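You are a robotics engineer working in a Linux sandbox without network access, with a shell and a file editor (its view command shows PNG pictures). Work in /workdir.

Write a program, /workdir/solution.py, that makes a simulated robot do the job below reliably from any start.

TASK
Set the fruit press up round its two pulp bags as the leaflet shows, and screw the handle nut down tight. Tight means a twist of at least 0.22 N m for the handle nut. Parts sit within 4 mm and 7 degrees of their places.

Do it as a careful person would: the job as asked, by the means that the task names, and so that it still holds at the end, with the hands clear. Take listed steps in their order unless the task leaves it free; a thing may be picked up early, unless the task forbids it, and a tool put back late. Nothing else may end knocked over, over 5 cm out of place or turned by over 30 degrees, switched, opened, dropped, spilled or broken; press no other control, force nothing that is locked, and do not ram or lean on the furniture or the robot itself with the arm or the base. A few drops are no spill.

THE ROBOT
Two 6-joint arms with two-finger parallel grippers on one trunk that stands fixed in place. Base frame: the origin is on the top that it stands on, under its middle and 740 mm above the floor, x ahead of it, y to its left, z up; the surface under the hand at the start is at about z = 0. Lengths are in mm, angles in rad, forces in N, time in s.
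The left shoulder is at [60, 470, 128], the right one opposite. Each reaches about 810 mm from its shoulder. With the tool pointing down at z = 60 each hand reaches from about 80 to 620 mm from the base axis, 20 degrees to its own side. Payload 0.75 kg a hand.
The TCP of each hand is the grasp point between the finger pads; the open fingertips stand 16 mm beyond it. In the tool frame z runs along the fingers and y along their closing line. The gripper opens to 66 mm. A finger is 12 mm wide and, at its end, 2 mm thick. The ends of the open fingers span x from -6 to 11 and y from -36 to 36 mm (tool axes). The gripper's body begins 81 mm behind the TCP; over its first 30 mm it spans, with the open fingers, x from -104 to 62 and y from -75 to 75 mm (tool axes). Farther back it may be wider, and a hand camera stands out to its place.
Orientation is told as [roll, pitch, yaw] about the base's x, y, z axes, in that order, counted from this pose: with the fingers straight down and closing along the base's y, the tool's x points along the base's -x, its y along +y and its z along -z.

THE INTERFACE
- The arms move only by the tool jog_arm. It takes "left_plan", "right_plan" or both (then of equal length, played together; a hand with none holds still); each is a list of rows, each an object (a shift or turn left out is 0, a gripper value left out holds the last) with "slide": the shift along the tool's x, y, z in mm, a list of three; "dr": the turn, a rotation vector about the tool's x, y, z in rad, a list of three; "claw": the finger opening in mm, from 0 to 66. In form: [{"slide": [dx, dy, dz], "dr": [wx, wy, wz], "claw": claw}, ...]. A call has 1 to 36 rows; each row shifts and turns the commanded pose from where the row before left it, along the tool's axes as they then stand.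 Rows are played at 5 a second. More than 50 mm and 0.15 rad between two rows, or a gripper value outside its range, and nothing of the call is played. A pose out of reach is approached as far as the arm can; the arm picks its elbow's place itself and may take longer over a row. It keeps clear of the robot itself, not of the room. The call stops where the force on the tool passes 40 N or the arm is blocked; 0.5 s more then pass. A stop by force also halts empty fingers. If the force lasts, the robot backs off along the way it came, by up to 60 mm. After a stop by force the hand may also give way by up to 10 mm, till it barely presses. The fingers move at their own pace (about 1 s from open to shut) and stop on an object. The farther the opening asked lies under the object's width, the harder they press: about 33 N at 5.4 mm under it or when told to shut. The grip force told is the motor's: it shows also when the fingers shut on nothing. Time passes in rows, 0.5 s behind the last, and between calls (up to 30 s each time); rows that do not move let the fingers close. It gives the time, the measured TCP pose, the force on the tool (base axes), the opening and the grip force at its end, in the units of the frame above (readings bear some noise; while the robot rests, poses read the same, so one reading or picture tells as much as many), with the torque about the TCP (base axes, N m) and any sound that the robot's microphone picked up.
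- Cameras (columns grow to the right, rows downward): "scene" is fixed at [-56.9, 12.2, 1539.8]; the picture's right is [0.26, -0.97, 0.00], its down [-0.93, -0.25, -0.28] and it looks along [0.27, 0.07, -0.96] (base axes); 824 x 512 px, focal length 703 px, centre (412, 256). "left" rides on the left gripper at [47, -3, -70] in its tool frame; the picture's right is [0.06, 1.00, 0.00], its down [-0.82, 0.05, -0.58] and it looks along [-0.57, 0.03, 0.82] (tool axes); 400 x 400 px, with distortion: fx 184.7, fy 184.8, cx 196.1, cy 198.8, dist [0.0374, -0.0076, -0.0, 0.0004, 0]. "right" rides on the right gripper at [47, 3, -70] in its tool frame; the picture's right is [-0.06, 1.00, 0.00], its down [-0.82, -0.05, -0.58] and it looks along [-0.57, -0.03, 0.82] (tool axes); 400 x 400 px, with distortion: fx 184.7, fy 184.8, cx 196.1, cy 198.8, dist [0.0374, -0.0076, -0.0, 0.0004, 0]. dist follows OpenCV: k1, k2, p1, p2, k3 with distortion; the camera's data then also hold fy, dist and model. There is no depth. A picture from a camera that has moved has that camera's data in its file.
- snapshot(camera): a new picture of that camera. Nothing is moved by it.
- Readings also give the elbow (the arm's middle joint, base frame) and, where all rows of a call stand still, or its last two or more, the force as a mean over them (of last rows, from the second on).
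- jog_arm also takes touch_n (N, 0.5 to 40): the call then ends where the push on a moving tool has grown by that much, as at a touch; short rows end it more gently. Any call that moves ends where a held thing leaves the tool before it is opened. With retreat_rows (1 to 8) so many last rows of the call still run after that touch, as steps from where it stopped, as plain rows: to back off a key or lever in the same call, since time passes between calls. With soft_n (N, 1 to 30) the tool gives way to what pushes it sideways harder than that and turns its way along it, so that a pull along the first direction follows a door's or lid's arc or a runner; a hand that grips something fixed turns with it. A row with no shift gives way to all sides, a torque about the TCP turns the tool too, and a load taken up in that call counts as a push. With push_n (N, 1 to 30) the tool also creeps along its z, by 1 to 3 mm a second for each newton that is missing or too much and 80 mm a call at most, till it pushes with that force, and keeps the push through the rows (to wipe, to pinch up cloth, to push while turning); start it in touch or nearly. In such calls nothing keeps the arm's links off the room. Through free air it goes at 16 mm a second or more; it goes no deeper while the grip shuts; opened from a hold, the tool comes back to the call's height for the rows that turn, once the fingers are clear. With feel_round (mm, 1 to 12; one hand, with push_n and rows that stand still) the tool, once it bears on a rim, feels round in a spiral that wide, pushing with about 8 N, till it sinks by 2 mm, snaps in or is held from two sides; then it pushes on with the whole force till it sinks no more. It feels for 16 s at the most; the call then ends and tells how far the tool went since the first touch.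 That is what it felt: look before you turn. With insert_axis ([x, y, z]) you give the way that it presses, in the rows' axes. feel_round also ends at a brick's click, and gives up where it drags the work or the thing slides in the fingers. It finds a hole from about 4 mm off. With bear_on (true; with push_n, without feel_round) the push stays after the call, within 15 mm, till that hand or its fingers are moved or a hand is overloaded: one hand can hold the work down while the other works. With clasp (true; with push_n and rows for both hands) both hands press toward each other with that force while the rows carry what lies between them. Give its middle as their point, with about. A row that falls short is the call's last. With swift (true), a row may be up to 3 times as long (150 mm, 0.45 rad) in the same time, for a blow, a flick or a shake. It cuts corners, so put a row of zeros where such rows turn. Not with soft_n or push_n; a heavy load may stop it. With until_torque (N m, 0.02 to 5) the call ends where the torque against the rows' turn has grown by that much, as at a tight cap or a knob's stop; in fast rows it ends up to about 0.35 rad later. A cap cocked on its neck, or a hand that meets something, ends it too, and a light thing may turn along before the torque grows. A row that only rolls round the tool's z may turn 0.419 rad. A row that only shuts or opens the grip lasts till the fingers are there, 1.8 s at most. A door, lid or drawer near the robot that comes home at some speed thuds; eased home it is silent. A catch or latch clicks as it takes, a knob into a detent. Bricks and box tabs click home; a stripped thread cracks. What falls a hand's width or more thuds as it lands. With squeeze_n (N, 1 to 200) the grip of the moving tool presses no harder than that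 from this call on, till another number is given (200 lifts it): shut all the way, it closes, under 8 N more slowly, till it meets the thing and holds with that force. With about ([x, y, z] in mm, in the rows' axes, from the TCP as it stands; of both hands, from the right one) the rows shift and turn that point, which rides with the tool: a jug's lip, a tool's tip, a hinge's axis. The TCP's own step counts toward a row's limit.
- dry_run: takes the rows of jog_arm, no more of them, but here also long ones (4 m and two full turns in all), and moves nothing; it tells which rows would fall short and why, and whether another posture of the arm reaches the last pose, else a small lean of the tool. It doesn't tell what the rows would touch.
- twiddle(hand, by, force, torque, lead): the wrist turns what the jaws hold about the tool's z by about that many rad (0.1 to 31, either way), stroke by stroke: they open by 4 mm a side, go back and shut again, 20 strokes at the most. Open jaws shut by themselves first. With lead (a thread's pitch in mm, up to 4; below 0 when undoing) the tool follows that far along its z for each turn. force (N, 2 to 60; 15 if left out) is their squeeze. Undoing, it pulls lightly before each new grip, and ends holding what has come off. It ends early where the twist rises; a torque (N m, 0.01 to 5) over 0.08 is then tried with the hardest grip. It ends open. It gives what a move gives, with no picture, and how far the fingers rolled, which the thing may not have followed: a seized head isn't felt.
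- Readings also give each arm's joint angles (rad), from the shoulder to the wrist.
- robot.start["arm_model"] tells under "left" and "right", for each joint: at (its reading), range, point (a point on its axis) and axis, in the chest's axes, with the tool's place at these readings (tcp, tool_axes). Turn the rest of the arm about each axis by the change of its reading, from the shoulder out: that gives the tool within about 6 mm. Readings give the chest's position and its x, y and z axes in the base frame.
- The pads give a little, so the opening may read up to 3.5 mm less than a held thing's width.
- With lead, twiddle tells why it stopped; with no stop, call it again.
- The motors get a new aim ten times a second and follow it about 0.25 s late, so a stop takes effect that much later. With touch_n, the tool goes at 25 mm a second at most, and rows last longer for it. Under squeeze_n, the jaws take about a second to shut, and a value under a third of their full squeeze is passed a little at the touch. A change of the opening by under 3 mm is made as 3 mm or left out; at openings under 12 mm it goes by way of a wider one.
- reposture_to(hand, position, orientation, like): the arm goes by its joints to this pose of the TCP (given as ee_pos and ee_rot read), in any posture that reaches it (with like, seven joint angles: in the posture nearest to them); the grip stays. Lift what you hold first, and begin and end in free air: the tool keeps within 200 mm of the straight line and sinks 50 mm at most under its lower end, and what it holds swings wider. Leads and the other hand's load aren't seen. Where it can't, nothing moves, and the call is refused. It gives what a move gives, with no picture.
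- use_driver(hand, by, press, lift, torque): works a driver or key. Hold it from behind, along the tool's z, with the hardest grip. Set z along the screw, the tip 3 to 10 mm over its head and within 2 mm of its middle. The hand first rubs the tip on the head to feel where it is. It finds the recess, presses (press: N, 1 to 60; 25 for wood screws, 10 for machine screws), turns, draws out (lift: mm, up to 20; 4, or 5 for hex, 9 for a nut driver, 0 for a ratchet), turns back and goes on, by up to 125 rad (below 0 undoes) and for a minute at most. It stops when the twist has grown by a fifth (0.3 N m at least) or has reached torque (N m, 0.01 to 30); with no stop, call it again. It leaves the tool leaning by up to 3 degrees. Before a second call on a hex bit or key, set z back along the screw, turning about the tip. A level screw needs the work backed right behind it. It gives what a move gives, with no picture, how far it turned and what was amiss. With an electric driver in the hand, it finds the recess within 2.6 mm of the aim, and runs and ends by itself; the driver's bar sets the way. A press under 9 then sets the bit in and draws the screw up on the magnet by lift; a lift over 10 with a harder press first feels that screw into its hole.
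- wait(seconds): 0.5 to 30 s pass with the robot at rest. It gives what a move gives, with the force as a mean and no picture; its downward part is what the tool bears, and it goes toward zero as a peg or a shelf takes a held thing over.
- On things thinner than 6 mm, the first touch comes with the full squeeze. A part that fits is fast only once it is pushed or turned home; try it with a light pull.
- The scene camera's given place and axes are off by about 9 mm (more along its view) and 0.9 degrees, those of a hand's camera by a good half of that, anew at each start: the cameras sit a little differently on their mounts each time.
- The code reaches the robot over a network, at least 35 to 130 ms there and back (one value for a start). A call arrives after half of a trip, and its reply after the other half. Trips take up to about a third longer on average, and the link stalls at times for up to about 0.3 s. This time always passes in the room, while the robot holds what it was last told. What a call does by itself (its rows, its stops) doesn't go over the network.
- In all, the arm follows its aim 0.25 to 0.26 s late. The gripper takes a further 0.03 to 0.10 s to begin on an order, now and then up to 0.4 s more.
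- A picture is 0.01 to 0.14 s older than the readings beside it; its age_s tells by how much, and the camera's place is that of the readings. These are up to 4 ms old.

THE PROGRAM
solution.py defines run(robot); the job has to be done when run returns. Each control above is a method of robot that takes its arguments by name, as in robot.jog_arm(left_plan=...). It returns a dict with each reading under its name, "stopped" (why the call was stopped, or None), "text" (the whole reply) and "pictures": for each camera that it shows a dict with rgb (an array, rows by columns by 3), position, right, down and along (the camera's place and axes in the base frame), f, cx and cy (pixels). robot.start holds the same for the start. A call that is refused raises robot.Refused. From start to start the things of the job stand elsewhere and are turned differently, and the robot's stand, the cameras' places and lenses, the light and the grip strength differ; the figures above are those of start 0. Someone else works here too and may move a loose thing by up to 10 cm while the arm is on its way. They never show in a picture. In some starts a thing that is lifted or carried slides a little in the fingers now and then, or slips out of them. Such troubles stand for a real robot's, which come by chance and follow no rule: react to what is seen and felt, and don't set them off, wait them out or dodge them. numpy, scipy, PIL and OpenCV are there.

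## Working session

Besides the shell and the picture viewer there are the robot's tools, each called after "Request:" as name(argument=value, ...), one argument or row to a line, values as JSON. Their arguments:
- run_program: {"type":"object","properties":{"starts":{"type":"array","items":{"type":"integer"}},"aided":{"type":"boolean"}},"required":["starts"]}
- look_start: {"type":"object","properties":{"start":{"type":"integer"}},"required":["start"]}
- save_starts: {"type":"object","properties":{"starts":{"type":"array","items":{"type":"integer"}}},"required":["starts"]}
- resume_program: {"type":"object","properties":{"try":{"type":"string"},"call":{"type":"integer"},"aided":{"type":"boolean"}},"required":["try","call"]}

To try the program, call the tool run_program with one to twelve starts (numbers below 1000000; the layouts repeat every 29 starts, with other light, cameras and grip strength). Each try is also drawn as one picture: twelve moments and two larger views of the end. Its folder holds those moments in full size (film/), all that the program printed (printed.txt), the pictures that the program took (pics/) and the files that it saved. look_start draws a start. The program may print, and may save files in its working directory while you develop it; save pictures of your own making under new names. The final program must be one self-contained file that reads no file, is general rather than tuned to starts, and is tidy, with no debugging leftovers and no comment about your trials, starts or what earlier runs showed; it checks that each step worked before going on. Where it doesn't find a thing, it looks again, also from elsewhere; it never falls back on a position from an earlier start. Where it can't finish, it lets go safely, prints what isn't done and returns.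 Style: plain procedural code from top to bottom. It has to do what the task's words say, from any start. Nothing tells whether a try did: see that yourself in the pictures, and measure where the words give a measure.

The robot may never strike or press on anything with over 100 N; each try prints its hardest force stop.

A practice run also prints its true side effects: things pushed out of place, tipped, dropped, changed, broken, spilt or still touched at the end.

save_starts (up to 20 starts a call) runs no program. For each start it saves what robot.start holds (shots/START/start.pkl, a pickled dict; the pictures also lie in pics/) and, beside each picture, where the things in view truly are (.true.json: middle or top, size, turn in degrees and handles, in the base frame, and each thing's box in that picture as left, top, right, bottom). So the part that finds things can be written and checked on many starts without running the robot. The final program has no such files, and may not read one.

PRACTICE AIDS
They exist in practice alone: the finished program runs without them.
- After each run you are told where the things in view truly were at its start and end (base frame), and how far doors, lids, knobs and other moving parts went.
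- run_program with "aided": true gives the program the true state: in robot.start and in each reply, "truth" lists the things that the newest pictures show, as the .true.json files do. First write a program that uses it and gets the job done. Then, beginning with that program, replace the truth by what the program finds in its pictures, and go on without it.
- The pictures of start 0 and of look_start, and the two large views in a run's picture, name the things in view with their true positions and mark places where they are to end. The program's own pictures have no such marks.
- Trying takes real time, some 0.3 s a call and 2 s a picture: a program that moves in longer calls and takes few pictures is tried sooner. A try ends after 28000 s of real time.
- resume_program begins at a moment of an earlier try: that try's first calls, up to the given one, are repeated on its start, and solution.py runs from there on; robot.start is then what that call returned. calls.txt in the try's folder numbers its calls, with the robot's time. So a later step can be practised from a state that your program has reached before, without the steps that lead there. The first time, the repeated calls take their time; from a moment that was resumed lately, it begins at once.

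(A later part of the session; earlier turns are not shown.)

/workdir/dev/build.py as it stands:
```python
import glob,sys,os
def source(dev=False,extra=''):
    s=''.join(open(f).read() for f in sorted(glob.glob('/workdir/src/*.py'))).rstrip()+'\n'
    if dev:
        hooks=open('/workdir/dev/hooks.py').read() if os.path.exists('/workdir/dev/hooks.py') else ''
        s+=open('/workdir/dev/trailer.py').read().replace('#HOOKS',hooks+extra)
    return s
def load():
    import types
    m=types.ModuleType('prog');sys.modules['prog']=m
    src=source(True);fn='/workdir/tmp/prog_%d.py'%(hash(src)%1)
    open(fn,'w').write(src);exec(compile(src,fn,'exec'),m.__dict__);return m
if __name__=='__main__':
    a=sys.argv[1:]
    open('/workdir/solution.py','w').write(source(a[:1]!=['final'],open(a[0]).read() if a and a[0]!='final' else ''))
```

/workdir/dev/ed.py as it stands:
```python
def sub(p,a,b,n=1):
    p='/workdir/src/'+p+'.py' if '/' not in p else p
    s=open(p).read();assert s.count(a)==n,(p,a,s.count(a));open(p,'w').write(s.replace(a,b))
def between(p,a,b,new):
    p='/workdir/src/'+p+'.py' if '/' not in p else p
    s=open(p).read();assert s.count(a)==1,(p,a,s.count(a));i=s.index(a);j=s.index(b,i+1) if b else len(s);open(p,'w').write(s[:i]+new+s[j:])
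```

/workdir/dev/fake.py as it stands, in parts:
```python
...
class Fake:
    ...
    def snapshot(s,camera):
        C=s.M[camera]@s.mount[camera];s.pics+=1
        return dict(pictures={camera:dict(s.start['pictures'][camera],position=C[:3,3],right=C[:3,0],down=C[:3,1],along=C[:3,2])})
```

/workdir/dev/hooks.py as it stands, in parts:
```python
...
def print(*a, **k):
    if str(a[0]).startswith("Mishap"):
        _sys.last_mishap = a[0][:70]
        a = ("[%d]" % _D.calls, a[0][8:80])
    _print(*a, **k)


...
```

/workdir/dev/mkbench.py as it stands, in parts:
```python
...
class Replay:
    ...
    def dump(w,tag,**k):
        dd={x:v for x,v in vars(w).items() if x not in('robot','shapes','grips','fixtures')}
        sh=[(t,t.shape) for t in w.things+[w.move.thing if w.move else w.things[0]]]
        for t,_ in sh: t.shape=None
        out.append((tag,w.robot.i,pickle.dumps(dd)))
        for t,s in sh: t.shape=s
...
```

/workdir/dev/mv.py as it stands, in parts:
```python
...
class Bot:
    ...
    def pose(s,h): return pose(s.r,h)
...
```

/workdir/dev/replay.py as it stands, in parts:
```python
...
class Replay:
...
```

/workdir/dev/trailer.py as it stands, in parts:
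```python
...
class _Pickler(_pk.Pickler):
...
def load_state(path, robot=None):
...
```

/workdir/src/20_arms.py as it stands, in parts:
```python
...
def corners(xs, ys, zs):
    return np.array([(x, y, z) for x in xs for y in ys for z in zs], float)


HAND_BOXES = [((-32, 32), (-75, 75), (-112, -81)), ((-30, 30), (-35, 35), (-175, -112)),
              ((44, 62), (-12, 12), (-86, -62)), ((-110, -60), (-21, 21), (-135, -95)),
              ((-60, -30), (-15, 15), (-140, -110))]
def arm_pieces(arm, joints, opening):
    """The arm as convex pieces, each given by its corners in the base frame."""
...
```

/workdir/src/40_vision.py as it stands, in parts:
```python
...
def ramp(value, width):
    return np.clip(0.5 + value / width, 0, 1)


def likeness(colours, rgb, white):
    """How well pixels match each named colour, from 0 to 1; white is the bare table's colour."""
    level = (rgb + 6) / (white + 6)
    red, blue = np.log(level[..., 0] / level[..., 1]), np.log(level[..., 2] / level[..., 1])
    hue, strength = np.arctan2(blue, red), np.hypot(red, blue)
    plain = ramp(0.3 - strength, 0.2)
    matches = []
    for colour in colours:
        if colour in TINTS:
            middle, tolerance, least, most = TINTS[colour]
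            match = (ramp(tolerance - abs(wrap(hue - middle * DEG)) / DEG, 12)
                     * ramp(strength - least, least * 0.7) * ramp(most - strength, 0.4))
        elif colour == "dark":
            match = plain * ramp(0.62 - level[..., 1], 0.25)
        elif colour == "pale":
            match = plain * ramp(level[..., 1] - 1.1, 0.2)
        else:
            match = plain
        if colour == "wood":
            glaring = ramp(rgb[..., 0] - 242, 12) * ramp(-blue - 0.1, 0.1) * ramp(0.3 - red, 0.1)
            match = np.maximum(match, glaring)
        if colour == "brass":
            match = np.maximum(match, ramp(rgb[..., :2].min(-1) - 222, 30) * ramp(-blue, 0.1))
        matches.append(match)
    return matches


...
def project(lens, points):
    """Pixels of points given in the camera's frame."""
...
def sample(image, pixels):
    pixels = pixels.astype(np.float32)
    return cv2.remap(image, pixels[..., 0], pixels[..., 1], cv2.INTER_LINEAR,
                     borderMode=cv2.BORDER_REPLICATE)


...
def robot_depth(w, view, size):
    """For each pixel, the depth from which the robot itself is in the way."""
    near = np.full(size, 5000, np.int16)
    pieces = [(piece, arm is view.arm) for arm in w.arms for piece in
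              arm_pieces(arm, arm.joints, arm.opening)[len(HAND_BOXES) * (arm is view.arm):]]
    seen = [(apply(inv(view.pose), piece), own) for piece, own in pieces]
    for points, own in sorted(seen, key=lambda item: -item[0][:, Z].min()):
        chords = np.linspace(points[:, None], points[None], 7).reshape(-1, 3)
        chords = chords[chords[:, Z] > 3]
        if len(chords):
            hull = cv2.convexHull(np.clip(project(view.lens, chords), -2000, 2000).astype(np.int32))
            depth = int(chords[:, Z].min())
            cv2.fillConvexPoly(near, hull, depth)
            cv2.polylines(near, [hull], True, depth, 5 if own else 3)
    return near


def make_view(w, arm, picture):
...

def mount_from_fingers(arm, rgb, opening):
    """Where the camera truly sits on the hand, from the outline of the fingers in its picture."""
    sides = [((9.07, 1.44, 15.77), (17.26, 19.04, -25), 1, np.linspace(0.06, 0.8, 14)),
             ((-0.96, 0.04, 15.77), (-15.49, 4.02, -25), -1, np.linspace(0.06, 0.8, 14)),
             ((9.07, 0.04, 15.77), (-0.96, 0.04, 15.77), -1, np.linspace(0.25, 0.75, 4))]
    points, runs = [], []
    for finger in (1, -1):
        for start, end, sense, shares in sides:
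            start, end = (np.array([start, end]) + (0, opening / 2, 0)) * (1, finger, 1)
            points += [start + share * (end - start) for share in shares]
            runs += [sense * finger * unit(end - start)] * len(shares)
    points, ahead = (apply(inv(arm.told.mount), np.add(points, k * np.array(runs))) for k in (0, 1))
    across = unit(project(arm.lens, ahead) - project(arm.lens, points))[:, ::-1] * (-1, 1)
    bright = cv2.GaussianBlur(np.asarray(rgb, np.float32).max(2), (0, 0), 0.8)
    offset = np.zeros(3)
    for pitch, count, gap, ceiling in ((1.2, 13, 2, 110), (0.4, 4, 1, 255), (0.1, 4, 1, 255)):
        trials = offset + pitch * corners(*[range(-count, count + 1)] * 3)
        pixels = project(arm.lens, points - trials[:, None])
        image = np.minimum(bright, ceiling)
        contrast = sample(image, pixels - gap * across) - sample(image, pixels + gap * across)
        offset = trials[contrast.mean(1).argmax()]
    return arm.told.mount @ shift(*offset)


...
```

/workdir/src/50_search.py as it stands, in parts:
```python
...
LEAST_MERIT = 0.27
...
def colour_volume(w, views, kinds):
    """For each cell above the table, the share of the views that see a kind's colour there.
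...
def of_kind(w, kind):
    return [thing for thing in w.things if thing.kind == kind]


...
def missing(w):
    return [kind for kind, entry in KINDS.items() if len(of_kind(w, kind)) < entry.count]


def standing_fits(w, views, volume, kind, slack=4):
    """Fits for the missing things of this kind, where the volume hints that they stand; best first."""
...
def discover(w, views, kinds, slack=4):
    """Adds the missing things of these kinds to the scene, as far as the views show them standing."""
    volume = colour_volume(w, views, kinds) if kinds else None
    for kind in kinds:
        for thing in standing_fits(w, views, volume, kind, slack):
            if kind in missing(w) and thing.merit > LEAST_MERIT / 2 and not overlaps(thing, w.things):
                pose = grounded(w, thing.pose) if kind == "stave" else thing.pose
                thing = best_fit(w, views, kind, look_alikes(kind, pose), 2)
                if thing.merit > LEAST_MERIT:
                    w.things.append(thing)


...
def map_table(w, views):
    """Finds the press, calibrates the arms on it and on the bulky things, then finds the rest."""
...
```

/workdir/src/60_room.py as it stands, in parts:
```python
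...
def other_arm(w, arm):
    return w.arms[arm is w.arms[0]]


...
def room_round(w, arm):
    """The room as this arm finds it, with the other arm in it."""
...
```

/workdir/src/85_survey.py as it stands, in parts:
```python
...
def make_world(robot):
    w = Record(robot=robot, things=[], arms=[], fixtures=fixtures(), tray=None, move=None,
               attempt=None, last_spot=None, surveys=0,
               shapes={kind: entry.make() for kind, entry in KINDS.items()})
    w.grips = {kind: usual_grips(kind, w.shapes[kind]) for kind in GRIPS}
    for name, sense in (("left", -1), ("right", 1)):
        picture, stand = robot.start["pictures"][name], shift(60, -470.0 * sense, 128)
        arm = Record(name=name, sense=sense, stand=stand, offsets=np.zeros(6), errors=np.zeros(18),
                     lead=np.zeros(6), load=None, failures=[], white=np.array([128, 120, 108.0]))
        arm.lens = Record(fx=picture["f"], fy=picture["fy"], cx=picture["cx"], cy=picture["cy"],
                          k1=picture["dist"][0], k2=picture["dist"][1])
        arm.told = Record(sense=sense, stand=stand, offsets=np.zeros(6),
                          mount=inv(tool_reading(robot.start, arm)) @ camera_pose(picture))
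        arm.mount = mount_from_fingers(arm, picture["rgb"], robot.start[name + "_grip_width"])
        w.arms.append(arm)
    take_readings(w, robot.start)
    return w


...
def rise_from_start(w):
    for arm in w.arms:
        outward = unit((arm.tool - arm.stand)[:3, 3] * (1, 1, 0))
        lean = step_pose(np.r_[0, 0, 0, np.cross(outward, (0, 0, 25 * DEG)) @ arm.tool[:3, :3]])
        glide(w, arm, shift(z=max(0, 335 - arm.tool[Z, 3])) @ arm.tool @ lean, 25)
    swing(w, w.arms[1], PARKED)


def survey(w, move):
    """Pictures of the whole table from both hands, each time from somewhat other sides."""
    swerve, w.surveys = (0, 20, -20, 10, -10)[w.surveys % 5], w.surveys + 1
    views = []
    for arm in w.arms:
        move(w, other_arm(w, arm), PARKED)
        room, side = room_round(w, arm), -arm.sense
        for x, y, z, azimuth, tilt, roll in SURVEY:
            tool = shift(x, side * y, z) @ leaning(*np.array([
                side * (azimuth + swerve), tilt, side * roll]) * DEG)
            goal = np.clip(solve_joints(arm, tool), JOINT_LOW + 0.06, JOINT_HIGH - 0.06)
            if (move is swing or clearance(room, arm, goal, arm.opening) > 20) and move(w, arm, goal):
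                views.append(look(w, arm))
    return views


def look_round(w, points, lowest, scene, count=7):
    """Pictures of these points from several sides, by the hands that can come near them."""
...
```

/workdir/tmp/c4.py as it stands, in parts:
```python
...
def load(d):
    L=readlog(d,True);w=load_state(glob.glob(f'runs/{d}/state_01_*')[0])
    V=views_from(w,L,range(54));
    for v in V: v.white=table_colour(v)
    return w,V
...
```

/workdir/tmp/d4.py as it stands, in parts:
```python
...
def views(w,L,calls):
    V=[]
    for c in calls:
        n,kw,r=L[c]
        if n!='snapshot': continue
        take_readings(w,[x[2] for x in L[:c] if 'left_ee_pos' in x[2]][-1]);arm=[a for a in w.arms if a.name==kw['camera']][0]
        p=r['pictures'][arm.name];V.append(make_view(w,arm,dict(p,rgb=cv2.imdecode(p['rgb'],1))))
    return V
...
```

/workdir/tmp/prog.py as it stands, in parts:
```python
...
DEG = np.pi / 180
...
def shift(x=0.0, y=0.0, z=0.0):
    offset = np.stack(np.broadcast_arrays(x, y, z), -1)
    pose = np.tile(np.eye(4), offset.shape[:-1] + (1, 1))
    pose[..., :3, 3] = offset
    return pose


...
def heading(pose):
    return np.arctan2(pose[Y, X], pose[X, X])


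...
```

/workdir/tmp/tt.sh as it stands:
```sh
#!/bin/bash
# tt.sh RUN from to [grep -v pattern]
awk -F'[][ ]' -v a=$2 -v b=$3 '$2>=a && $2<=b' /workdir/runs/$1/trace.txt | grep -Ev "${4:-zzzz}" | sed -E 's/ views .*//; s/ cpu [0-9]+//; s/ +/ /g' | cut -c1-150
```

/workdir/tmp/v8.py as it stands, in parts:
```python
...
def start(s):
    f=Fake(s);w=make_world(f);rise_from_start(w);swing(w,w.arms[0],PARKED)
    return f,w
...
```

```bash
cd /workdir && cat src/70_motion.py
```

```text
# ---------------------------------------------------------------- moving the arms

# Per joint, in rad: the lag from friction, and what each mm of the hand's lever adds to it and to the sag.
FRICTION_LAG = np.array([2.8, -1.8, 2.5, 2.5, 3, 2]) / 1e3
FRICTION_GROWTH = np.array([0, 3.1, 1.5, 0, 0, 0]) / 1e5
SAG_GROWTH = np.array([0, 3.7, 3, 0, 0, 0]) / 1e5
TURN_LEVER = 333.0


def tool_reading(reply, arm):
    pose = shift(*reply[arm.name + "_ee_pos"])
    pose[:3, :3] = Rotation.from_euler("xyz", reply[arm.name + "_ee_rot"]).as_matrix()
    return pose @ FINGERS_DOWN


def set_joints(arm, joints):
    arm.joints, arm.tool = joints, tool_pose(arm, joints)
    if arm.load:
        arm.load.pose = arm.tool @ arm.grip


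def take_readings(w, reply):
    for arm in w.arms:
        set_joints(arm, solve_joints(arm.told, tool_reading(reply, arm)))
        arm.opening = float(reply[arm.name + "_grip_width"])
        arm.force = np.array(reply[arm.name + "_ft_force"])
        arm.torque = np.array(reply[arm.name + "_ft_torque"])


def jog(w, arm, rows, **options):
    """Plays the rows. Raises if the load is lost or the arm is stopped; a torque stop is returned."""
    for first in range(0, len(rows), 36):
        reply = w.robot.jog_arm(**{arm.name + "_plan": rows[first:first + 36]}, **options)
        take_readings(w, reply)
        stop, w.last_spot = reply["stopped"], arm.tool[:3, 3]
        if stop:
            arm.lead = np.array([0, 1, 1, 0, 0, 0.0])
        if arm.load and (arm.opening < arm.held_width / 2 - 0.5 or "left the tool" in str(stop)):
            lost, arm.load = arm.load, None
            forget(w, lost)
            raise RuntimeError(f"a {lost.kind} slipped out of the {arm.name} hand")
        if stop and "until_torque" not in options:
            raise RuntimeError(f"the {arm.name} arm was {stop.split(';')[0]}")
        if stop:
            return stop
    return None


def set_fingers(w, arm, opening, **options):
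    jog(w, arm, [{"claw": float(opening)}], **options)


def straight(start, end, spacing=8):
    """Poses along the straight way from one pose to another, without the first."""
    step = pose_step(inv(start) @ end)
    count = int(max(norm(step[:3]), TURN_LEVER * norm(step[3:])) / spacing) + 1
    return np.array([start @ step_pose(step * (k + 1) / count) for k in range(count)])


def aims_for(arm, joints):
    """Tool poses that lead the soft arm through these postures against its weight and friction."""
    upper, fore, _, tool = links(arm.told, joints)
    levers = np.zeros_like(joints)
    for k, link in ((1, upper), (2, fore)):
        levers[:, k] = norm((tool @ shift(z=-110) - link)[:, :2, 3], axis=1)
    bands = np.maximum(FRICTION_LAG + FRICTION_GROWTH * levers, 0.002)
    leads = [arm.lead]
    for change in np.diff(joints, axis=0):
        leads.append(np.clip(leads[-1] + change / 0.002, -1, 1))
    arm.lead = leads[-1]
    return tool_pose(arm.told, joints + bands * leads - SAG_GROWTH * levers)


def drive(w, arm, path, pace, opening=None, **options):
    """Runs the arm through these joint angles at so many mm a row."""
    path = np.vstack([arm.joints, path])
    tools = tool_pose(arm.told, path)
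    steps = np.array([pose_step(step) for step in inv(tools[:-1]) @ tools[1:]])
    lengths = np.max([norm(steps[:, :3], axis=1), TURN_LEVER * norm(steps[:, 3:], axis=1),
                      230 * abs(np.diff(path, axis=0)).max(1)], 0) + 1e-6
    along = np.r_[0, np.cumsum(lengths)]
    fine = np.linspace(0, along[-1], 200)
    speed = np.interp(fine, along[1:], np.broadcast_to(pace, lengths.shape))
    speed[[0, -1]] = np.minimum(speed[[0, -1]], 2)
    speed = np.sqrt((speed ** 2 + 24 * abs(fine[:, None] - fine)).min(1))
    clock = np.r_[0, np.cumsum(np.diff(fine) * 2 / (speed[1:] + speed[:-1]))]
    marks = np.interp(np.linspace(0, clock[-1], int(clock[-1]) + 2), clock, fine)
    joints = np.stack([np.interp(marks, along, angles) for angles in path.T], 1)
    aims = aims_for(arm, joints)
    aims = np.vstack([aims[:1]] + [straight(*pair, 49.5) for pair in zip(aims, aims[1:])])
    rows = [{"slide": step[:3].tolist(), "dr": step[3:].tolist()}
            for step in map(pose_step, inv(aims[:-1]) @ aims[1:])]
    if opening is not None:
        rows[-min(len(rows), 6)]["claw"] = float(opening)
    return jog(w, arm, rows, **options)


def glide(w, arm, tool, pace=10, opening=None):
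    drive(w, arm, solve_joints(arm, straight(arm.tool, tool)), pace, opening)


def misfit(tool, goal, points):
    """How far the worst of these points of the tool is from its goal; the height counts less."""
    return norm((apply(tool, points) - apply(goal, points)) * (1, 1, 0.45), axis=1).max()


def settle(w, arm, tool, tolerance, points=corners([4], [-25, 25], [16])):
    """Corrects the soft arm until these points of the tool are within the tolerance; returns their error."""
    for attempt in range(9):
        error = misfit(arm.tool, tool, points)
        if error < tolerance * (1 + attempt / 8) or attempt == 8:
            return error
        glide(w, arm, arm.tool @ step_pose(pose_step(inv(arm.tool) @ tool) * (1 - 0.6 / (1 + error))), 6)


def go(w, arm, goal, opening=None):
    """Takes the arm to the goal if there is a clear way, and tells whether there was."""
    if norm((goal - arm.joints) * JOINT_LEVERS) < (40 if goal is PARKED else 2):
        if opening and abs(opening - arm.opening) > 1:
            set_fingers(w, arm, opening)
        return True
    route = find_route(w, arm, goal)
    if route is None:
        return False
    path, gaps = route
    torques = shoulder_load(arm, path, MASSES.get(arm.load.kind, 0) if arm.load else 0)
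    drive(w, arm, path, np.clip(0.9 * gaps, 8, np.interp(torques, (11.4, 12), (38, 5))), opening)
    if norm((arm.tool - tool_pose(arm, goal))[:3, 3]) > 22:
        set_joints(arm, goal)
        drive(w, arm, path[:-8:-1], 12)
        raise RuntimeError(f"the {arm.name} arm met something on its way")
    return True


def travel(w, arm, goal, opening=None):
    """Takes the arm to the goal, parking the other arm if it bars all ways."""
    if not go(w, arm, goal, opening):
        if not (go(w, other_arm(w, arm), PARKED) and go(w, arm, goal, opening)):
            raise RuntimeError(f"the {arm.name} arm finds no clear way")


def look(w, arm):
    picture = w.robot.snapshot(camera=arm.name)["pictures"][arm.name]
    view = make_view(w, arm, picture)
    set_joints(arm, view.joints)
    return view
```

```bash
cd /workdir && python - <<'E'
import sys;sys.path.insert(0,'dev')
from ed import *
f='src/40_vision.py'
sub(f,'''def mount_from_fingers(arm, rgb, opening):
    """Where the camera truly sits on the hand, from the outline of the fingers in its picture."""''','''def mount_from_fingers(arm, pictures):
    """Where the camera truly sits on the hand, from the outline of the fingers in the pictures' mean."""''')
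sub(f,'(0, opening / 2, 0)) * (1, finger, 1)','(0, arm.opening / 2, 0)) * (1, finger, 1)')
between(f,'    bright = cv2.GaussianBlur(np.asarray(rgb, np.float32).max(2)','    return arm.told.mount @ shift(*offset)','''    bright = np.mean([np.max(picture["rgb"], 2) for picture in pictures], 0, np.float32)
    bright, offset = cv2.GaussianBlur(bright, (0, 0), 0.8), np.zeros(3)
    for pitch, count, gap in (((1.2, 1.2, 2), 14, 2), (0.4, 7, 1), (0.1, 4, 1)):
        trials = offset + pitch * corners(*[range(-count, count + 1)] * 3)
        pixels = project(arm.lens, points - trials[:, None])
        contrast = sample(bright, pixels - gap * across) - sample(bright, pixels + gap * across)
        offset = trials[contrast.mean(1).argmax()]
''')
sub(f,'''    pieces = [(piece, arm is view.arm) for arm in w.arms for piece in
              arm_pieces(arm, arm.joints, arm.opening)[len(HAND_BOXES) * (arm is view.arm):]]
''','''    arm, other = view.arm, other_arm(w, view.arm)
    pieces = [(piece, True) for piece in arm_pieces(arm, view.joints, arm.opening)[len(HAND_BOXES):]]
    pieces += [(piece, False) for piece in arm_pieces(other, other.joints, other.opening)]
''')
f='src/70_motion.py'
sub(f,'''def look(w, arm):
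    picture = w.robot.snapshot(camera=arm.name)["pictures"][arm.name]
    view = make_view(w, arm, picture)
''','''def take_picture(w, arm):
    return w.robot.snapshot(camera=arm.name)["pictures"][arm.name]


def look(w, arm):
    view = make_view(w, arm, take_picture(w, arm))
''')
f='src/85_survey.py'
sub(f,'''        arm.mount = mount_from_fingers(arm, picture["rgb"], robot.start[name + "_grip_width"])
''','''        arm.mount = arm.told.mount
''')
sub(f,'room, side = room_round(w, arm), -arm.sense','room, side, pictures = room_round(w, arm), -arm.sense, []')
sub(f,'''                views.append(look(w, arm))
    return views


def look_round''','''                pictures.append(take_picture(w, arm))
        if not w.things:
            arm.mount = mount_from_fingers(arm, pictures)
        views += [make_view(w, arm, picture) for picture in pictures]
    return views


def look_round''')
E
sed -n '/^def mount_from_fingers/,/^# ---/p' src/40_vision.py; cat dev/replay.py; cat dev/trailer.py; cat tmp/v8.py dev/fake.py
```

```text
def mount_from_fingers(arm, pictures):
    """Where the camera truly sits on the hand, from the outline of the fingers in the pictures' mean."""
    sides = [((9.07, 1.44, 15.77), (17.26, 19.04, -25), 1, np.linspace(0.06, 0.8, 14)),
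             ((-0.96, 0.04, 15.77), (-15.49, 4.02, -25), -1, np.linspace(0.06, 0.8, 14)),
             ((9.07, 0.04, 15.77), (-0.96, 0.04, 15.77), -1, np.linspace(0.25, 0.75, 4))]
    points, runs = [], []
    for finger in (1, -1):
        for start, end, sense, shares in sides:
            start, end = (np.array([start, end]) + (0, arm.opening / 2, 0)) * (1, finger, 1)
            points += [start + share * (end - start) for share in shares]
            runs += [sense * finger * unit(end - start)] * len(shares)
    points, ahead = (apply(inv(arm.told.mount), np.add(points, k * np.array(runs))) for k in (0, 1))
    across = unit(project(arm.lens, ahead) - project(arm.lens, points))[:, ::-1] * (-1, 1)
    bright = np.mean([np.max(picture["rgb"], 2) for picture in pictures], 0, np.float32)
    bright, offset = cv2.GaussianBlur(bright, (0, 0), 0.8), np.zeros(3)
    for pitch, count, gap in (((1.2, 1.2, 2), 14, 2), (0.4, 7, 1), (0.1, 4, 1)):
        trials = offset + pitch * corners(*[range(-count, count + 1)] * 3)
        pixels = project(arm.lens, points - trials[:, None])
        contrast = sample(bright, pixels - gap * across) - sample(bright, pixels + gap * across)
        offset = trials[contrast.mean(1).argmax()]
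    return arm.told.mount @ shift(*offset)


# ---------------------------------------------------------------- fitting shapes to pictures
"""Replays a logged try through that try's own solution.py from a saved state."""
import pickle,glob,sys,types,cv2,re,numpy as np
class End(Exception): pass
def module(d):
    m=types.ModuleType('old');sys.modules['old']=m
    exec(compile(open(f'/workdir/runs/{d}/solution.py').read(),'old','exec'),m.__dict__);m.tr=m.say=lambda *a:None;return m
def readlog(d):
    f=open(f'/workdir/runs/{d}/log.pkl','rb');L=[]
    while True:
        try: L.append(pickle.load(f))
        except EOFError: return L
class Replay:
    Refused=End
    def __init__(s,L,c): s.L,s.c=L,c
    def __getattr__(s,name):
        def call(**kw):
            s.c+=1
            if s.c>=len(s.L) or s.L[s.c][0]!=name: raise End(s.c)
            r=dict(s.L[s.c][2]);r['pictures']={k:dict(p,rgb=cv2.imdecode(p['rgb'],1)) for k,p in r['pictures'].items()};return r
        return call
def states(d,pat):
    return [(f,int(re.search(r'_c(\d+)',f)[1])) for f in sorted(glob.glob(f'/workdir/runs/{d}/state_{pat}_c*.pkl'))]


# ================================================================ DEV ONLY
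import pickle as _pk, time as _tm, os as _os, traceback as _tb, sys as _sys
np.set_printoptions(precision=2, suppress=True, linewidth=220)
_D = Record(calls=0, time=0.0, cpu0=_tm.process_time(), log=None, n=0)


def say(*a):
    print(f"[{_D.calls} {_D.time:.0f}s]", *a, flush=True)


class _Proxy:
    def __init__(s, robot):
        s.r, s.start, s.Refused = robot, robot.start, getattr(robot, "Refused", Exception)
        s.put("start", {}, robot.start)

    def put(s, name, kw, reply):
        _D.time = reply.get("time", _D.time)
        if _D.log is None:
            return
        r = dict(reply)
        r["pictures"] = {c: dict(p, rgb=cv2.imencode(".png", np.asarray(p["rgb"], np.uint8))[1])
                         for c, p in (r.get("pictures") or {}).items()}
        _pk.dump((name, kw, r), _D.log); _D.log.flush()

    def __getattr__(s, name):
        def call(**kw):
            reply = getattr(s.r, name)(**kw)
            _D.calls += 1
            s.put(name, kw, reply)
            return reply
        return call


class _Pickler(_pk.Pickler):
    def persistent_id(s, o):
        return next((k for k, v in s.shapes.items() if v is o), None) if isinstance(o, Record) else None


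def save_state(w, tag):
    if _D.log is not None:
        with open(f"state_{tag}.pkl", "wb") as f:
            p = _Pickler(f)
            p.shapes = w.shapes
            p.dump({k: v for k, v in vars(w).items() if k not in ("robot", "shapes", "grips", "fixtures")})


def load_state(path, robot=None):
    if not hasattr(_D, "shapes"):
        _D.shapes = {k: e.make() for k, e in KINDS.items()}
        _D.grips, _D.fixtures = {k: usual_grips(k, _D.shapes[k]) for k in GRIPS}, fixtures()
    u = _pk.Unpickler(open(path, "rb") if isinstance(path, str) else __import__("io").BytesIO(path))
    u.persistent_load = _D.shapes.get
    w = Record(**{"attempt": None, "last_spot": None, "surveys": 1, "move": None, **u.load()}, robot=robot, fixtures=_D.fixtures, shapes=_D.shapes, grips=_D.grips)
    for t in w.things + ([w.move.thing] if w.move else []):
        t.shape, t.sure = w.shapes[t.kind], getattr(t, "sure", True)
    for a in w.arms:
        a.failures = getattr(a, "failures", [])
    return w


def _hook(name, after=None, before=None):
    if name not in globals():
        return
    f = globals()[name]

    def g(*a, **k):
        if before:
            before(*a, **k)
        r = f(*a, **k)
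        if after:
            after(r, *a, **k)
        return r
    globals()[name] = g


_hook("map_table", lambda r, w, v: say("map", len(w.things), "cpu %.0f" % (_tm.process_time() - _D.cpu0),
      " ".join("%s %.2f" % (t.kind[:2], t.merit) for t in w.things if t.merit < 0.4)))
#HOOKS
_run = run


def run(robot, record=True):
    _D.log = open("log.pkl", "wb") if record else None
    try:
        _run(_Proxy(robot))
    except Exception:
        say("CRASH", _tb.format_exc()[-600:])
    say("END cpu %.0f" % (_tm.process_time() - _D.cpu0), "MB", __import__("resource").getrusage(0).ru_maxrss // 1024)
import sys;sys.path.insert(0,'dev')
from fake import *
import io
prog.locate=lambda w,a,t:None
prog.fit_to_press=lambda w,v,ts,*a:[setattr(t,"support",1-0.001*(t.kind=="nut" and t.pose[2,3]<236)) for t in ts]
prog.as_it_leans=lambda w,v,t:make_thing(w,"stave",t.pose@turn(Y,-0.1*(np.random.rand()<0.15)))
prog.say=lambda *a:None
prog.seek_load=lambda *a:None
prog.filling=lambda *a:(1,1)
prog.aims_for=lambda a,j:tool_pose(a.told,j);prog.tr=lambda *a:out.append(' '.join(map(str,a)))
tk=prog.take_readings
def take(w,r):
    tk(w,r)
    for n in of_kind(w,'nut'):
        if n.placed and height_over(n,w.tray)<183:
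            for a in w.arms:a.torque=np.array([0,0,.5])
prog.take_readings=take
def sf(w,arm,o,**k):
    m=w.move
    if not o and not k: return jog(w,arm,[{'claw':0}])
    jog(w,arm,[{'claw':o or (35 if not next_kind(w) else (m if m.arm is arm else m.onward).width)}])
prog.set_fingers=sf
out=[];np.random.seed(int(__import__("os").environ.get("SEED",0)))
def assemble(w):
    prog.find_again=lambda *a:None
    try: work_on(w,None);return True
    except RuntimeError as e: print('MISHAP',e,*out[-8:],sep='\n');return False
def start(s):
    f=Fake(s);w=make_world(f);rise_from_start(w);swing(w,w.arms[0],PARKED)
    return f,w
def report(s,ok,t,f):
    g=[int(o.split()[-1]) for o in out if 'mingap' in o]
    print(s,ok,'cpu',round(time.time()-t),'sim',round(f.t),'calls',f.n,'pics',f.pics,'noroute',sum('route None' in o for o in out),'travels',len(g),sorted(g)[:10],'strokes',sum('stroke' in o for o in out),flush=True)
if __name__=='__main__':
  for s in map(int,sys.argv[1:]):
    out.clear();f,w=start(s)
    fs=[x for x in glob.glob('runs/*/state_01_floor*') if int(x.split('/')[1].split('start')[1])%29==s]
    w.things=[make_thing(w,x.kind,x.pose) for x in (load_state(sorted(fs)[-1]).things if fs else pickle.load(open(f'tmp/det{s}.pkl','rb'))[0].things)]
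    w.tray=w.things[0].pose@shift(z=49);t=time.time()
    ok=assemble(w);withdraw(w)
    report(s,ok,t,f)
    open(f'tmp/o{s}.txt','w').write('\n'.join(out))
from surv import *
class Fake:
    """kinematic stand-in: checks row limits, returns readings, no real pictures"""
    def __init__(s,n):
        s.start=pickle.load(open(f'/workdir/shots/{n%29}/start.pkl','rb'));s.r={k:v for k,v in s.start.items() if k!='pictures'};s.r['stopped']=None
        s.M={h:rp(s.r,h) for h in ('left','right')};s.mount={h:inv(s.M[h])@camera_pose(s.start['pictures'][h]) for h in s.M};s.Refused=KeyError;s.t=0;s.n=0;s.pics=0;s.trace=[]
    def jog_arm(s,**kw):
        for h in s.M:
            rows=kw.get(h+'_plan',[]);assert len(rows)<=36
            for r in rows:
                d=np.array(r.get('slide',[0,0,0]));a=np.array(r.get('dr',[0,0,0]));assert norm(d)<=50 and norm(a)<=.15,(d,a)
                s.M[h]=s.M[h]@step_pose(np.r_[d,a]);s.t+=.2;s.trace.append((h,s.M[h]))
                if 'claw' in r: s.r[h+'_grip_width']=r['claw']
            s.r[h+'_ee_pos']=s.M[h][:3,3].tolist();s.r[h+'_ee_rot']=Rotation.from_matrix((s.M[h]@FINGERS_DOWN)[:3,:3]).as_euler('xyz').tolist()
        s.t+=.55;s.n+=1;s.r['time']=s.t;return dict(s.r)
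    def snapshot(s,camera):
        C=s.M[camera]@s.mount[camera];s.pics+=1
        return dict(pictures={camera:dict(s.start['pictures'][camera],position=C[:3,3],right=C[:3,0],down=C[:3,1],along=C[:3,2])})
```

```bash
cd /workdir && cat > tmp/f3.py <<'E'
exec(open('tmp/d4.py').read().split("if __name__")[0])
import glob,os
def head(d,n=54):
    f=open(f'runs/{d}/log.pkl','rb');return [pickle.load(f) for _ in range(n)]
def world(d):
    L=head(d);R=Replay(L,0);s=dict(L[0][2]);s['pictures']={k:dict(p,rgb=cv2.imdecode(p['rgb'],1)) for k,p in s['pictures'].items()};R.start=s
    w=make_world(R);rise_from_start(w);return w,survey(w,swing)
if sys.argv[1]=='mount':
  for d in sorted(os.path.basename(x) for x in glob.glob('runs/031_*')+glob.glob('runs/026_*')+glob.glob('runs/025_*')):
    w,V=world(d);w1=load_state(glob.glob(f'runs/{d}/state_rec_c53.pkl')[0])
    print(d[9:],*[(inv(a.mount)@b.mount)[:3,3].round(1) for a,b in zip(w.arms,w1.arms)],end='; ')
elif __name__=='__main__':
  for d in sys.argv[1:]:
    w,V=world(d);map_table(w,V)
    print(d,len(w.things),missing(w),' '.join('%s %.2f'%(t.kind[:2],t.merit) for t in w.things));
    for a in w.arms: print('  ',a.errors.round(1),a.white)
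E
(timeout 550 python tmp/f3.py mount > tmp/o1.txt 2>&1 &); timeout 550 python tmp/f3.py 031_start117 031_start120; sleep 5; cat tmp/o1.txt | sed 's/  */ /g'
```

```text
031_start117 20 ['leaflet', 'washer'] ba 0.42 ra 0.75 fl 0.61 ba 0.71 ba 0.61 ho 0.32 pl 0.78 nu 0.51 st 0.62 st 0.54 st 0.54 st 0.52 st 0.56 st 0.47 st 0.45 st 0.40 bo 0.48 bo 0.35 bl 0.69 bl 0.67
   [-0.6  0.1 -0.3  0.2  0.2  0.3 -0.6  1.5 -0.1  0.1 -1.5 -0.   0.3  1.5  1.1 -0.2  0.1  0.1] [169. 155. 134.]
   [ 0.   0.1 -1.1  0.5 -0.7  1.9  0.4 -0.5 -1.  -0.6  0.5  0.2  0.2 -1.3  1.7  0.2  0.6  0. ] [254. 253. 230.]
031_start120 22 [] ba 0.39 ra 0.47 le 0.56 fl 0.63 ba 0.82 ba 0.82 ho 0.47 pl 0.82 wa 0.49 nu 0.75 st 0.66 st 0.64 st 0.62 st 0.63 st 0.62 st 0.63 st 0.61 st 0.57 bo 0.76 bo 0.68 bl 0.78 bl 0.77
   [-1.2  0.3 -1.6  1.4  1.  -0.3  0.8 -0.5 -0.4  0.3  2.7  0.   0.8  1.3  1.3 -0.7  0.7  0.1] [123. 121. 107.]
   [ 0.7  0.  -0.6 -0.7 -0.4 -0.4 -1.7  2.1 -0.2 -1.6  2.  -0.  -0.7 -1.3  0.7 -0.3  0.5  0.1] [155. 151. 130.]
101 [ 0.3 -0.3 0.2] [1.3 0.1 0.4]; 102 [ 0.4 -0.1 0.6] [ 0.9 -0.1 -0.3]; 103 [ 0.2 -0.2 0. ] [ 0.9 -0.2 -0.2]; 105 [ 0.5 -0.7 0.6] [0.8 0.3 0.7]; 106 [ 0.2 -0.8 0.2] [1. 1.3 0.3]; 107 [ 1.4 -0.3 -0.1] [0.6 1.2 0.1]; 87 [-0.1 -0.3 0.3] [1.7 0.8 0.4]; 88 [0.2 1.1 0.2] [ 0. -0.1 0.1]; 90 [0.9 0.1 0.7] [ 0.9 0.1 -0.3]; 91 [ 0.7 -0.2 -0.1] [0.4 1.1 0.1]; 94 [1.3 0. 0.1] [ 0.1 0.7 -0. ]; 98 [ 0. -0. -0.2] [0.9 1.3 0.1]; 104 [0.4 0.2 0.5] [-0.8 0.7 -0.3]; 109 [-0.2 -0.5 0.1] [ 1.1 1. -0.1]; 111 [ 0.4 -0. 0.7] [-0.1 0.5 -0.4]; 112 [ 0.2 -1.2 -0.5] [0.1 0.9 0.3]; 113 [ 0.9 -0.4 0.1] [0.5 0.4 0.2]; 114 [0.9 0.5 0.2] [ 0.7 0.6 -0. ]; 115 [ 0.2 -0.4 -0.2] [ 0.1 0.5 -0.1]; 89 [ 0.3 -0.6 0. ] [ 0.3 1. -0.2]; 93 [-0.3 -0.3 -0.1] [ 0.9 0.7 -0.3]; 96 [0.8 0.7 0.1] [ 1.5 -0.3 -0.2]; 97 [0.5 0.2 0.1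] [-0.8 0.7 -0.2]; 99 [ 0.8 -0.2 0.8] [ 0.8 0.9 -0.1]; 116 [ 0.1 -0.4 0.5] [ 0.8 0.3 -0.4]; 117 [ 0.6 -0.1 0. ] [-0.6 -3.4 4.3]; 118 [0.1 0.9 0.1] [-0.1 0.2 -0.3]; 119 [1.2 0.7 0.4] [0.1 0. 0.4]; 120 [-0.1 0.6 -0.2] [0.5 1.1 0.3]; 121 [ 0.1 -0.7 0.2] [ 0.7 0.1 -0.1]; 122 [ 0.6 0. -0. ] [ 0.3 -0.5 0. ]; 123 [ 0.3 -0.2 -0.2] [ 1. 0.4 -0. ]; 124 [0.8 0.2 0. ] [ 0.3 0.6 -0.2]; 125 [-0.7 0.5 0.1] [ 1.4 -0.6 -0.6]; 126 [ 0.1 0.1 -0.1] [ 1.2 0.8 -0.1]; 127 [ 0.5 -0.4 0.6] [-0.6 1.7 -1.7]; 
```

```bash
cd /workdir && sed -n '/^def leaflet_shape/,/^KINDS/p' src/30_parts.py; cat > tmp/f4.py <<'E'
import sys;sys.argv=['x','none']
exec(open('tmp/f3.py').read().split("if sys.argv[1]")[0])
w,V=world('031_start117');map_table(w,V)
p=m._Pickler(open('tmp/w117.pkl','wb'));p.shapes=w.shapes;p.dump((w.things,w.arms,w.tray,V))
cv2.imwrite('tmp/a.png',cv2.resize(np.vstack([np.hstack([v.rgb for v in V[i:i+6]]+[V[0].rgb*0]*(i+6-min(i+6,len(V)))) for i in (0,11,17)]),None,fx=.6,fy=.6,interpolation=cv2.INTER_AREA)[...,::-1])
print([int(v.white[1]) for v in V])
vol=colour_volume(w,V,['leaflet','washer'])
for k in ('leaflet','washer'):
    for t in standing_fits(w,V,vol,k): print(k,t.pose[:3,3].round(),round(heading(t.pose)/DEG),'%.2f %.2f'%(t.merit,t.support),t.points_seen)
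w0=load_state(sorted(glob.glob('runs/0*_start88/state_01*'))[-1]);print(of_kind(w0,'leaflet')[0].pose[:3,3])
E
timeout 550 python tmp/f4.py
```

```text
def leaflet_shape():
    return make_shape("pale", [moved(turn(Y, 29.5 * DEG), box(1, 211, 1, 305))], spacing=6)


# How to make each shape, how many there are, and after how many degrees it looks the same again.
KINDS = {kind: Record(make=make, count=count, period=period) for kind, make, count, period in (
[155, 161, 147, 153, 151, 166, 161, 136, 163, 172, 142, 254, 254, 253, 253, 246, 249, 253, 254, 254, 240, 238]
leaflet [ 99. 822.  -0.] 7 0.05 0.12 285
leaflet [111. 780.  -0.] 5 0.05 0.11 292
leaflet [134. 854.   0.] -3 0.03 0.09 326
leaflet [ 26. 396.  -0.] 2 0.01 0.03 716
leaflet [618. 707.  -0.] -4 0.01 0.02 747
washer [ 195. -709.   -0.] -2 0.01 0.05 138
washer [ 810. -702.    0.] 1 0.01 0.05 132
washer [ 433. -712.   -0.] -5 0.01 0.04 190
washer [ 189. -364.   -0.] -4 0.01 0.05 177
washer [ 121. -703.   -0.] -1 0.00 0.01 46
[ 615.89 -249.13    0.04]
```

View /workdir/tmp/a.png

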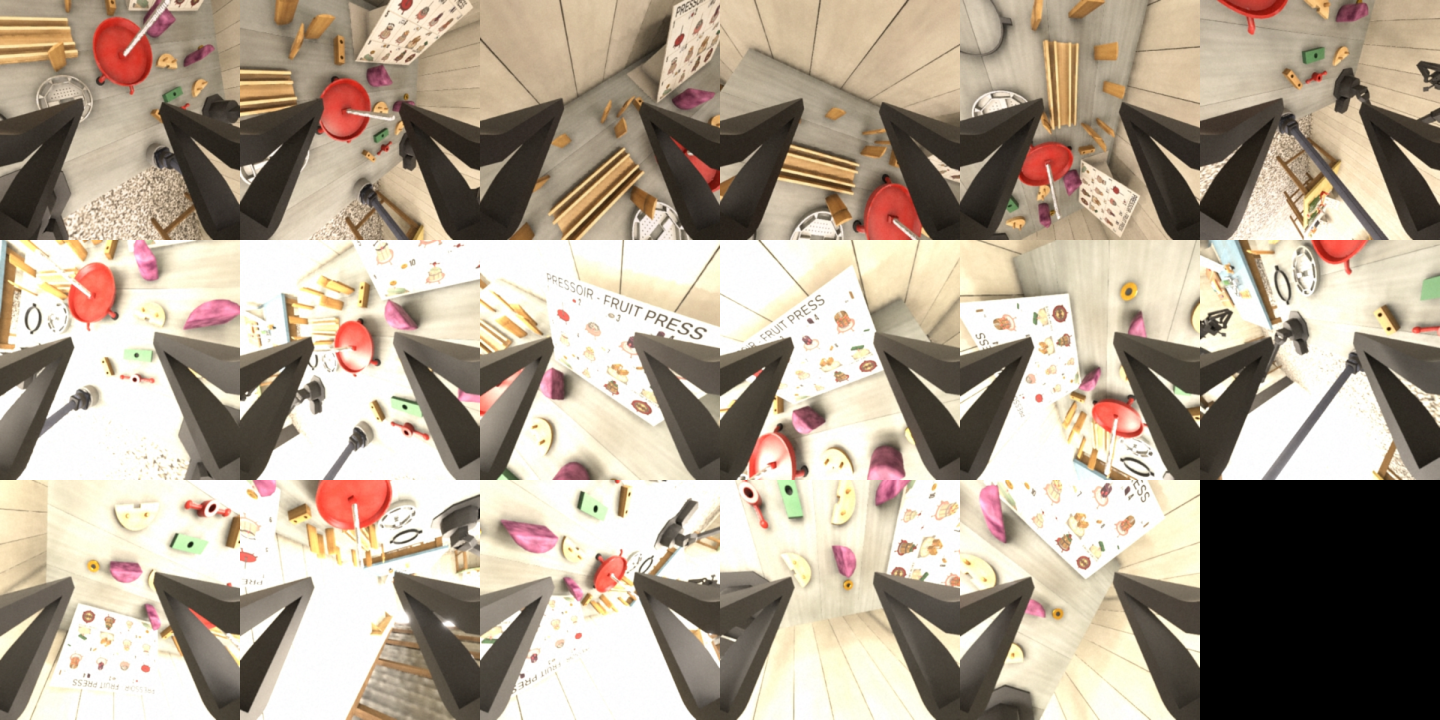

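```bash
cd /workdir && python - <<'E'
import sys;sys.path.insert(0,'dev')
from ed import *
f='src/40_vision.py'
sub(f,'''            match = plain * ramp(level[..., 1] - 1.1, 0.2)
''','''            match = plain * np.maximum(ramp(level[..., 1] - 1.1, 0.2), ramp(rgb.min(-1) - 240, 20))
''')
sub(f,'''            match = np.maximum(match, ramp(rgb[..., :2].min(-1) - 222, 30) * ramp(-blue, 0.1))
''','''            glaring = ramp(rgb[..., :2].min(-1) - max(222, white[1] + 25), 30) * ramp(-blue, 0.1)
            match = np.maximum(match, glaring)
''')
E
cat > tmp/f5.py <<'E'
exec(open('tmp/d4.py').read().split("if __name__")[0])
import glob
R=[]
for f in glob.glob('runs/0[23]*/state_01_*'):
    w=load_state(f);R.append((f.split('/')[1],[int(a.white[1]) for a in w.arms]))
R.sort(key=lambda r:max(r[1]));print(R[-10:]);R.sort(key=lambda r:min(r[1]));print(R[:5])
E
timeout 200 python tmp/f5.py; timeout 300 python tmp/f3.py 031_start117
```

```text
[('022_start66', [171, 176]), ('022_start64', [179, 160]), ('031_start127', [179, 168]), ('025_start98', [157, 187]), ('031_start118', [190, 168]), ('023_start68', [192, 165]), ('024_start68', [192, 165]), ('022_start68', [192, 165]), ('022_start79', [200, 195]), ('031_start117', [155, 253])]
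[('020_start47', [112, 122]), ('025_start90', [113, 154]), ('021_start36', [116, 130]), ('020_start36', [117, 130]), ('031_start120', [121, 150])]
031_start117 22 [] ba 0.42 ra 0.75 le 0.32 fl 0.61 ba 0.71 ba 0.61 ho 0.32 pl 0.78 wa 0.50 nu 0.51 st 0.62 st 0.54 st 0.54 st 0.52 st 0.56 st 0.47 st 0.45 st 0.40 bo 0.48 bo 0.35 bl 0.69 bl 0.67
   [-0.5  0.1 -0.4  0.2  0.2  0.3 -1.   1.7 -0.1  0.1 -1.5 -0.   0.4  1.   1.4  0.1  0.3  0.1] [169. 155. 134.]
   [ 0.1 -0.  -0.6  0.5 -0.8  1.9 -0.6 -0.3 -1.6 -0.6  0.6  0.2  0.2 -0.8  1.4  0.4  1.2  0. ] [254. 253. 230.]
```

```bash
cd /workdir && python - <<'E'
import sys;sys.path.insert(0,'dev')
from ed import *
sub('src/50_search.py','''                if thing.merit > LEAST_MERIT:
                    w.things.append(thing)''','''                if thing.merit > LEAST_MERIT / (2 if kind == "leaflet" else 1):
                    w.things.append(thing)''')
E
tmp/tt.sh 031_start125 110 470 "route|travel|settle|glide" | cut -c1-190
```

```text
[112 265] fingers left 0 -> 39.5
[116 274] fit (-0.7 2.5 -0.3 | 1.7 0.5 0.1) sup 0.82 n 244
[119 277] fit (-0.6 -3.6 0.4 | -2.6 0.2 -0.0) sup 0.87 n 229
[125 284] lower True (-1.2 2.5 0.8 | 0.7 0.4 0.4)
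[126 285] fingers left 50.195 -> 50.8
[129 287] CHECK (-0.6 0.8 0.1 | -1.2 0.2 0.6) sup 0.83 n 202
[129 287] fill 0.98 2.0
[129 287] seated (-0.6 0.8 0.1 | -1.2 0.2 0.6)
[129 287] ==== MOVE 4 bag left table AWKWARD slant 24 tilt 33/24 w 39 from [642. 121. 46.] to [155. 175. 0.] lift [ 0. 0. 38.]
[132 301] locate (-1.3 -0.6 0.5 | -0.3 0.2 -1.0) merit 0.94
[135 306] fingers left 0 -> 45.1
[138 309] seek_load (0.1 0.9 1.0 | 5.5 -31.3 2.4)
[138 309] fit (-1.7 -0.2 -0.3 | -2.8 2.2 0.6) sup 0.86 n 178
[138 309] ==== MOVE 5 bag left table held tilt 33/59 w 43 from [637. 108. 78.] to [180. 200. 0.] lift [ 0. 0. 38.]
[140 320] RECOVER [547.79 237.19 230.94] Mishap: a bag slipped out of the left hand.
[158 377] SEEK bag 7
[175 431] SEEK bag 7
[175 431] CLOSELY True False
[175 431] fill 0.90 2.7
[175 431] ==== MOVE 6 bag left hand AWKWARD slant 53 tilt 43/97 w 41 from [644. 184. 21.] to [149. 58. 111.] lift [ 0. 0. 38.]
[177 442] locate (1.8 0.3 0.8 | 0.2 0.0 -0.3) merit 0.88
[188 454] fingers left 0 -> 51.1
[189 456] RECOVER [624.42 188.05 48.18] Mishap: a bag slipped out of the left hand.
[190 458] RECOVER [613.87 190.48 104.8 ] Mishap: the left arm was stopped in row 4 (left hand): the held thing 
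[206 502] SEEK bag 7
[223 558] SEEK bag 7
[223 558] CLOSELY True False
[223 558] ==== MOVE 7 bag left table AWKWARD slant 53 tilt 44/80 w 41 from [623. 175. 21.] to [155. 125. 0.] lift [ 0. 0. 38.]
[225 564] locate (1.1 -0.6 0.6 | 0.5 0.2 -0.4) merit 0.91
[236 575] fingers left 0 -> 51.8
[239 579] seek_load (-3.0 -2.6 18.9 | 0.7 -6.7 -2.6)
[239 579] fit (1.2 -5.6 0.9 | -6.4 -1.1 1.3) sup 0.38 n 134
[239 579] ==== MOVE 8 bag left table held tilt 44/67 w 37 from [625. 180. 53.] to [180. 200. 0.] lift [ 0. 0. 38.]
[243 596] fit (-1.4 -3.0 3.9 | -3.2 0.8 -0.0) sup 0.03 n 217
[245 596] seek_load (8.1 0.6 -10.4 | 1.9 15.1 1.2)
[245 596] fit (1.0 -2.5 1.8 | -4.5 -1.6 -0.7) sup 0.15 n 206
[249 601] fit (-1.2 5.3 -1.0 | 3.3 0.9 -1.2) sup 0.12 n 193
[251 601] seek_load (1.2 0.9 -1.1 | -0.1 3.3 -0.4)
[251 601] fit (-0.8 1.6 0.8 | 1.2 0.6 -0.2) sup 0.12 n 191
[255 604] fit (-0.2 1.3 -0.7 | 1.1 0.5 0.3) sup 0.13 n 191
[257 604] seek_load (0.9 0.5 -0.3 | -0.2 0.9 -0.4)
[257 604] fit (0.6 0.9 1.1 | 1.8 -0.2 0.8) sup 0.15 n 196
[260 607] fit (-0.3 0.6 1.2 | 1.7 -0.1 -0.3) sup 0.13 n 195
[262 607] seek_load (0.1 -0.4 -0.6 | 0.4 -0.3 -0.2)
[262 607] fit (-0.1 0.2 0.1 | 0.9 -0.3 -0.3) sup 0.14 n 191
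[266 612] lower False (3.2 -0.3 23.9 | -1.3 0.9 1.5)
[267 614] fingers left 47.6 -> 47.6
[269 616] RECOVER [221.98 249.86 88.22] Mishap: a bag is no longer as it was.
[270 618] fingers left 58.6 -> 58.4
[289 678] RECHECK bag 0.91 at [180. 200. 46.] up [0. 0. 1.] gone
[289 678] SEEK bag 7
[306 737] SEEK bag 7
[306 737] CLOSELY True False
[306 737] ==== MOVE 9 bag left table AWKWARD slant 53 tilt 47/70 w 41 from [206. 169. 21.] to [130. 150. 0.] lift [ 0. 0. 38.]
[309 752] locate (0.3 0.1 -0.9 | 0.2 0.4 0.2) merit 0.86
[318 762] RECOVER [230.44 181.14 36.39] Mishap: the left arm was stopped in row 1 (left hand): the force on th
[319 763] fingers left 66.0 -> 64.8
[337 816] RECHECK bag 0.86 at [206. 169. 20.] up [-0.99 -0.1 0.01] doubted
[354 866] SEEK bag 7
[354 866] CLOSELY True False
[354 866] fill 0.99 3.3
[354 866] ==== MOVE 10 bag left table AWKWARD slant 41 tilt 44/80 w 41 from [206. 169. 21.] to [130. 125. 0.] lift [ 0. 0. 38.]
[357 883] locate (0.4 -1.3 -0.4 | 0.0 0.6 0.2) merit 0.88
[361 888] RECOVER [182.49 180.39 37.21] Mishap: the left arm was stopped in row 2 (left hand): the force on th
[362 889] fingers left 66.0 -> 65.1
[381 948] RECHECK bag 0.88 at [205. 169. 20.] up [-0.99 -0.1 0.01] doubted
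[398 995] SEEK bag 7
[398 995] CLOSELY True False
[398 995] ==== MOVE 11 bag left table AWKWARD slant 41 tilt 51/60 w 41 from [206. 168. 20.] to [305. 350. 0.] lift [ 0. 0. 38.]
[400 1004] locate (-0.5 0.7 -0.6 | 0.7 0.0 0.2) merit 0.90
[410 1016] fingers left 0 -> 46.2
[413 1019] seek_load (-3.5 -1.7 -2.7 | -0.4 1.5 -0.5)
[413 1019] fit (4.3 -1.7 -0.2 | -0.4 -0.4 0.3) sup 0.46 n 198
[413 1019] ==== MOVE 12 bag left table held tilt 51/58 w 46 from [203. 175. 63.] to [305. 350. 0.] lift [ 0. 0. 38.]
[417 1033] fit (-3.1 0.3 -1.1 | 1.0 1.3 -1.3) sup 0.41 n 233
[421 1036] fit (-1.3 0.2 0.1 | 1.1 1.0 -2.0) sup 0.43 n 237
[424 1037] fit (0.1 -0.7 0.1 | 0.3 -0.1 -2.3) sup 0.42 n 245
[431 1045] lower True (-0.1 -0.9 0.8 | -0.4 0.4 0.1)
[432 1046] fingers left 57.4 -> 57.4
[434 1048] RECOVER [275.73 301.97 81.53] Mishap: a bag is no longer as it was.
[450 1098] RECHECK bag 0.89 at [311. 355. 46.] up [-0. -0. 1.] doubted
[466 1148] SEEK bag 7
[466 1148] CLOSELY True False
[466 1148] ==== MOVE 13 bag left press usual tilt 20/20 w 39 from [311. 355. 46.] to [438. 98. 56.] lift [ 0. 0. 38.]
[469 1158] locate (-0.8 0.3 2.0 | -0.1 0.0 -0.1) merit 0.95
```

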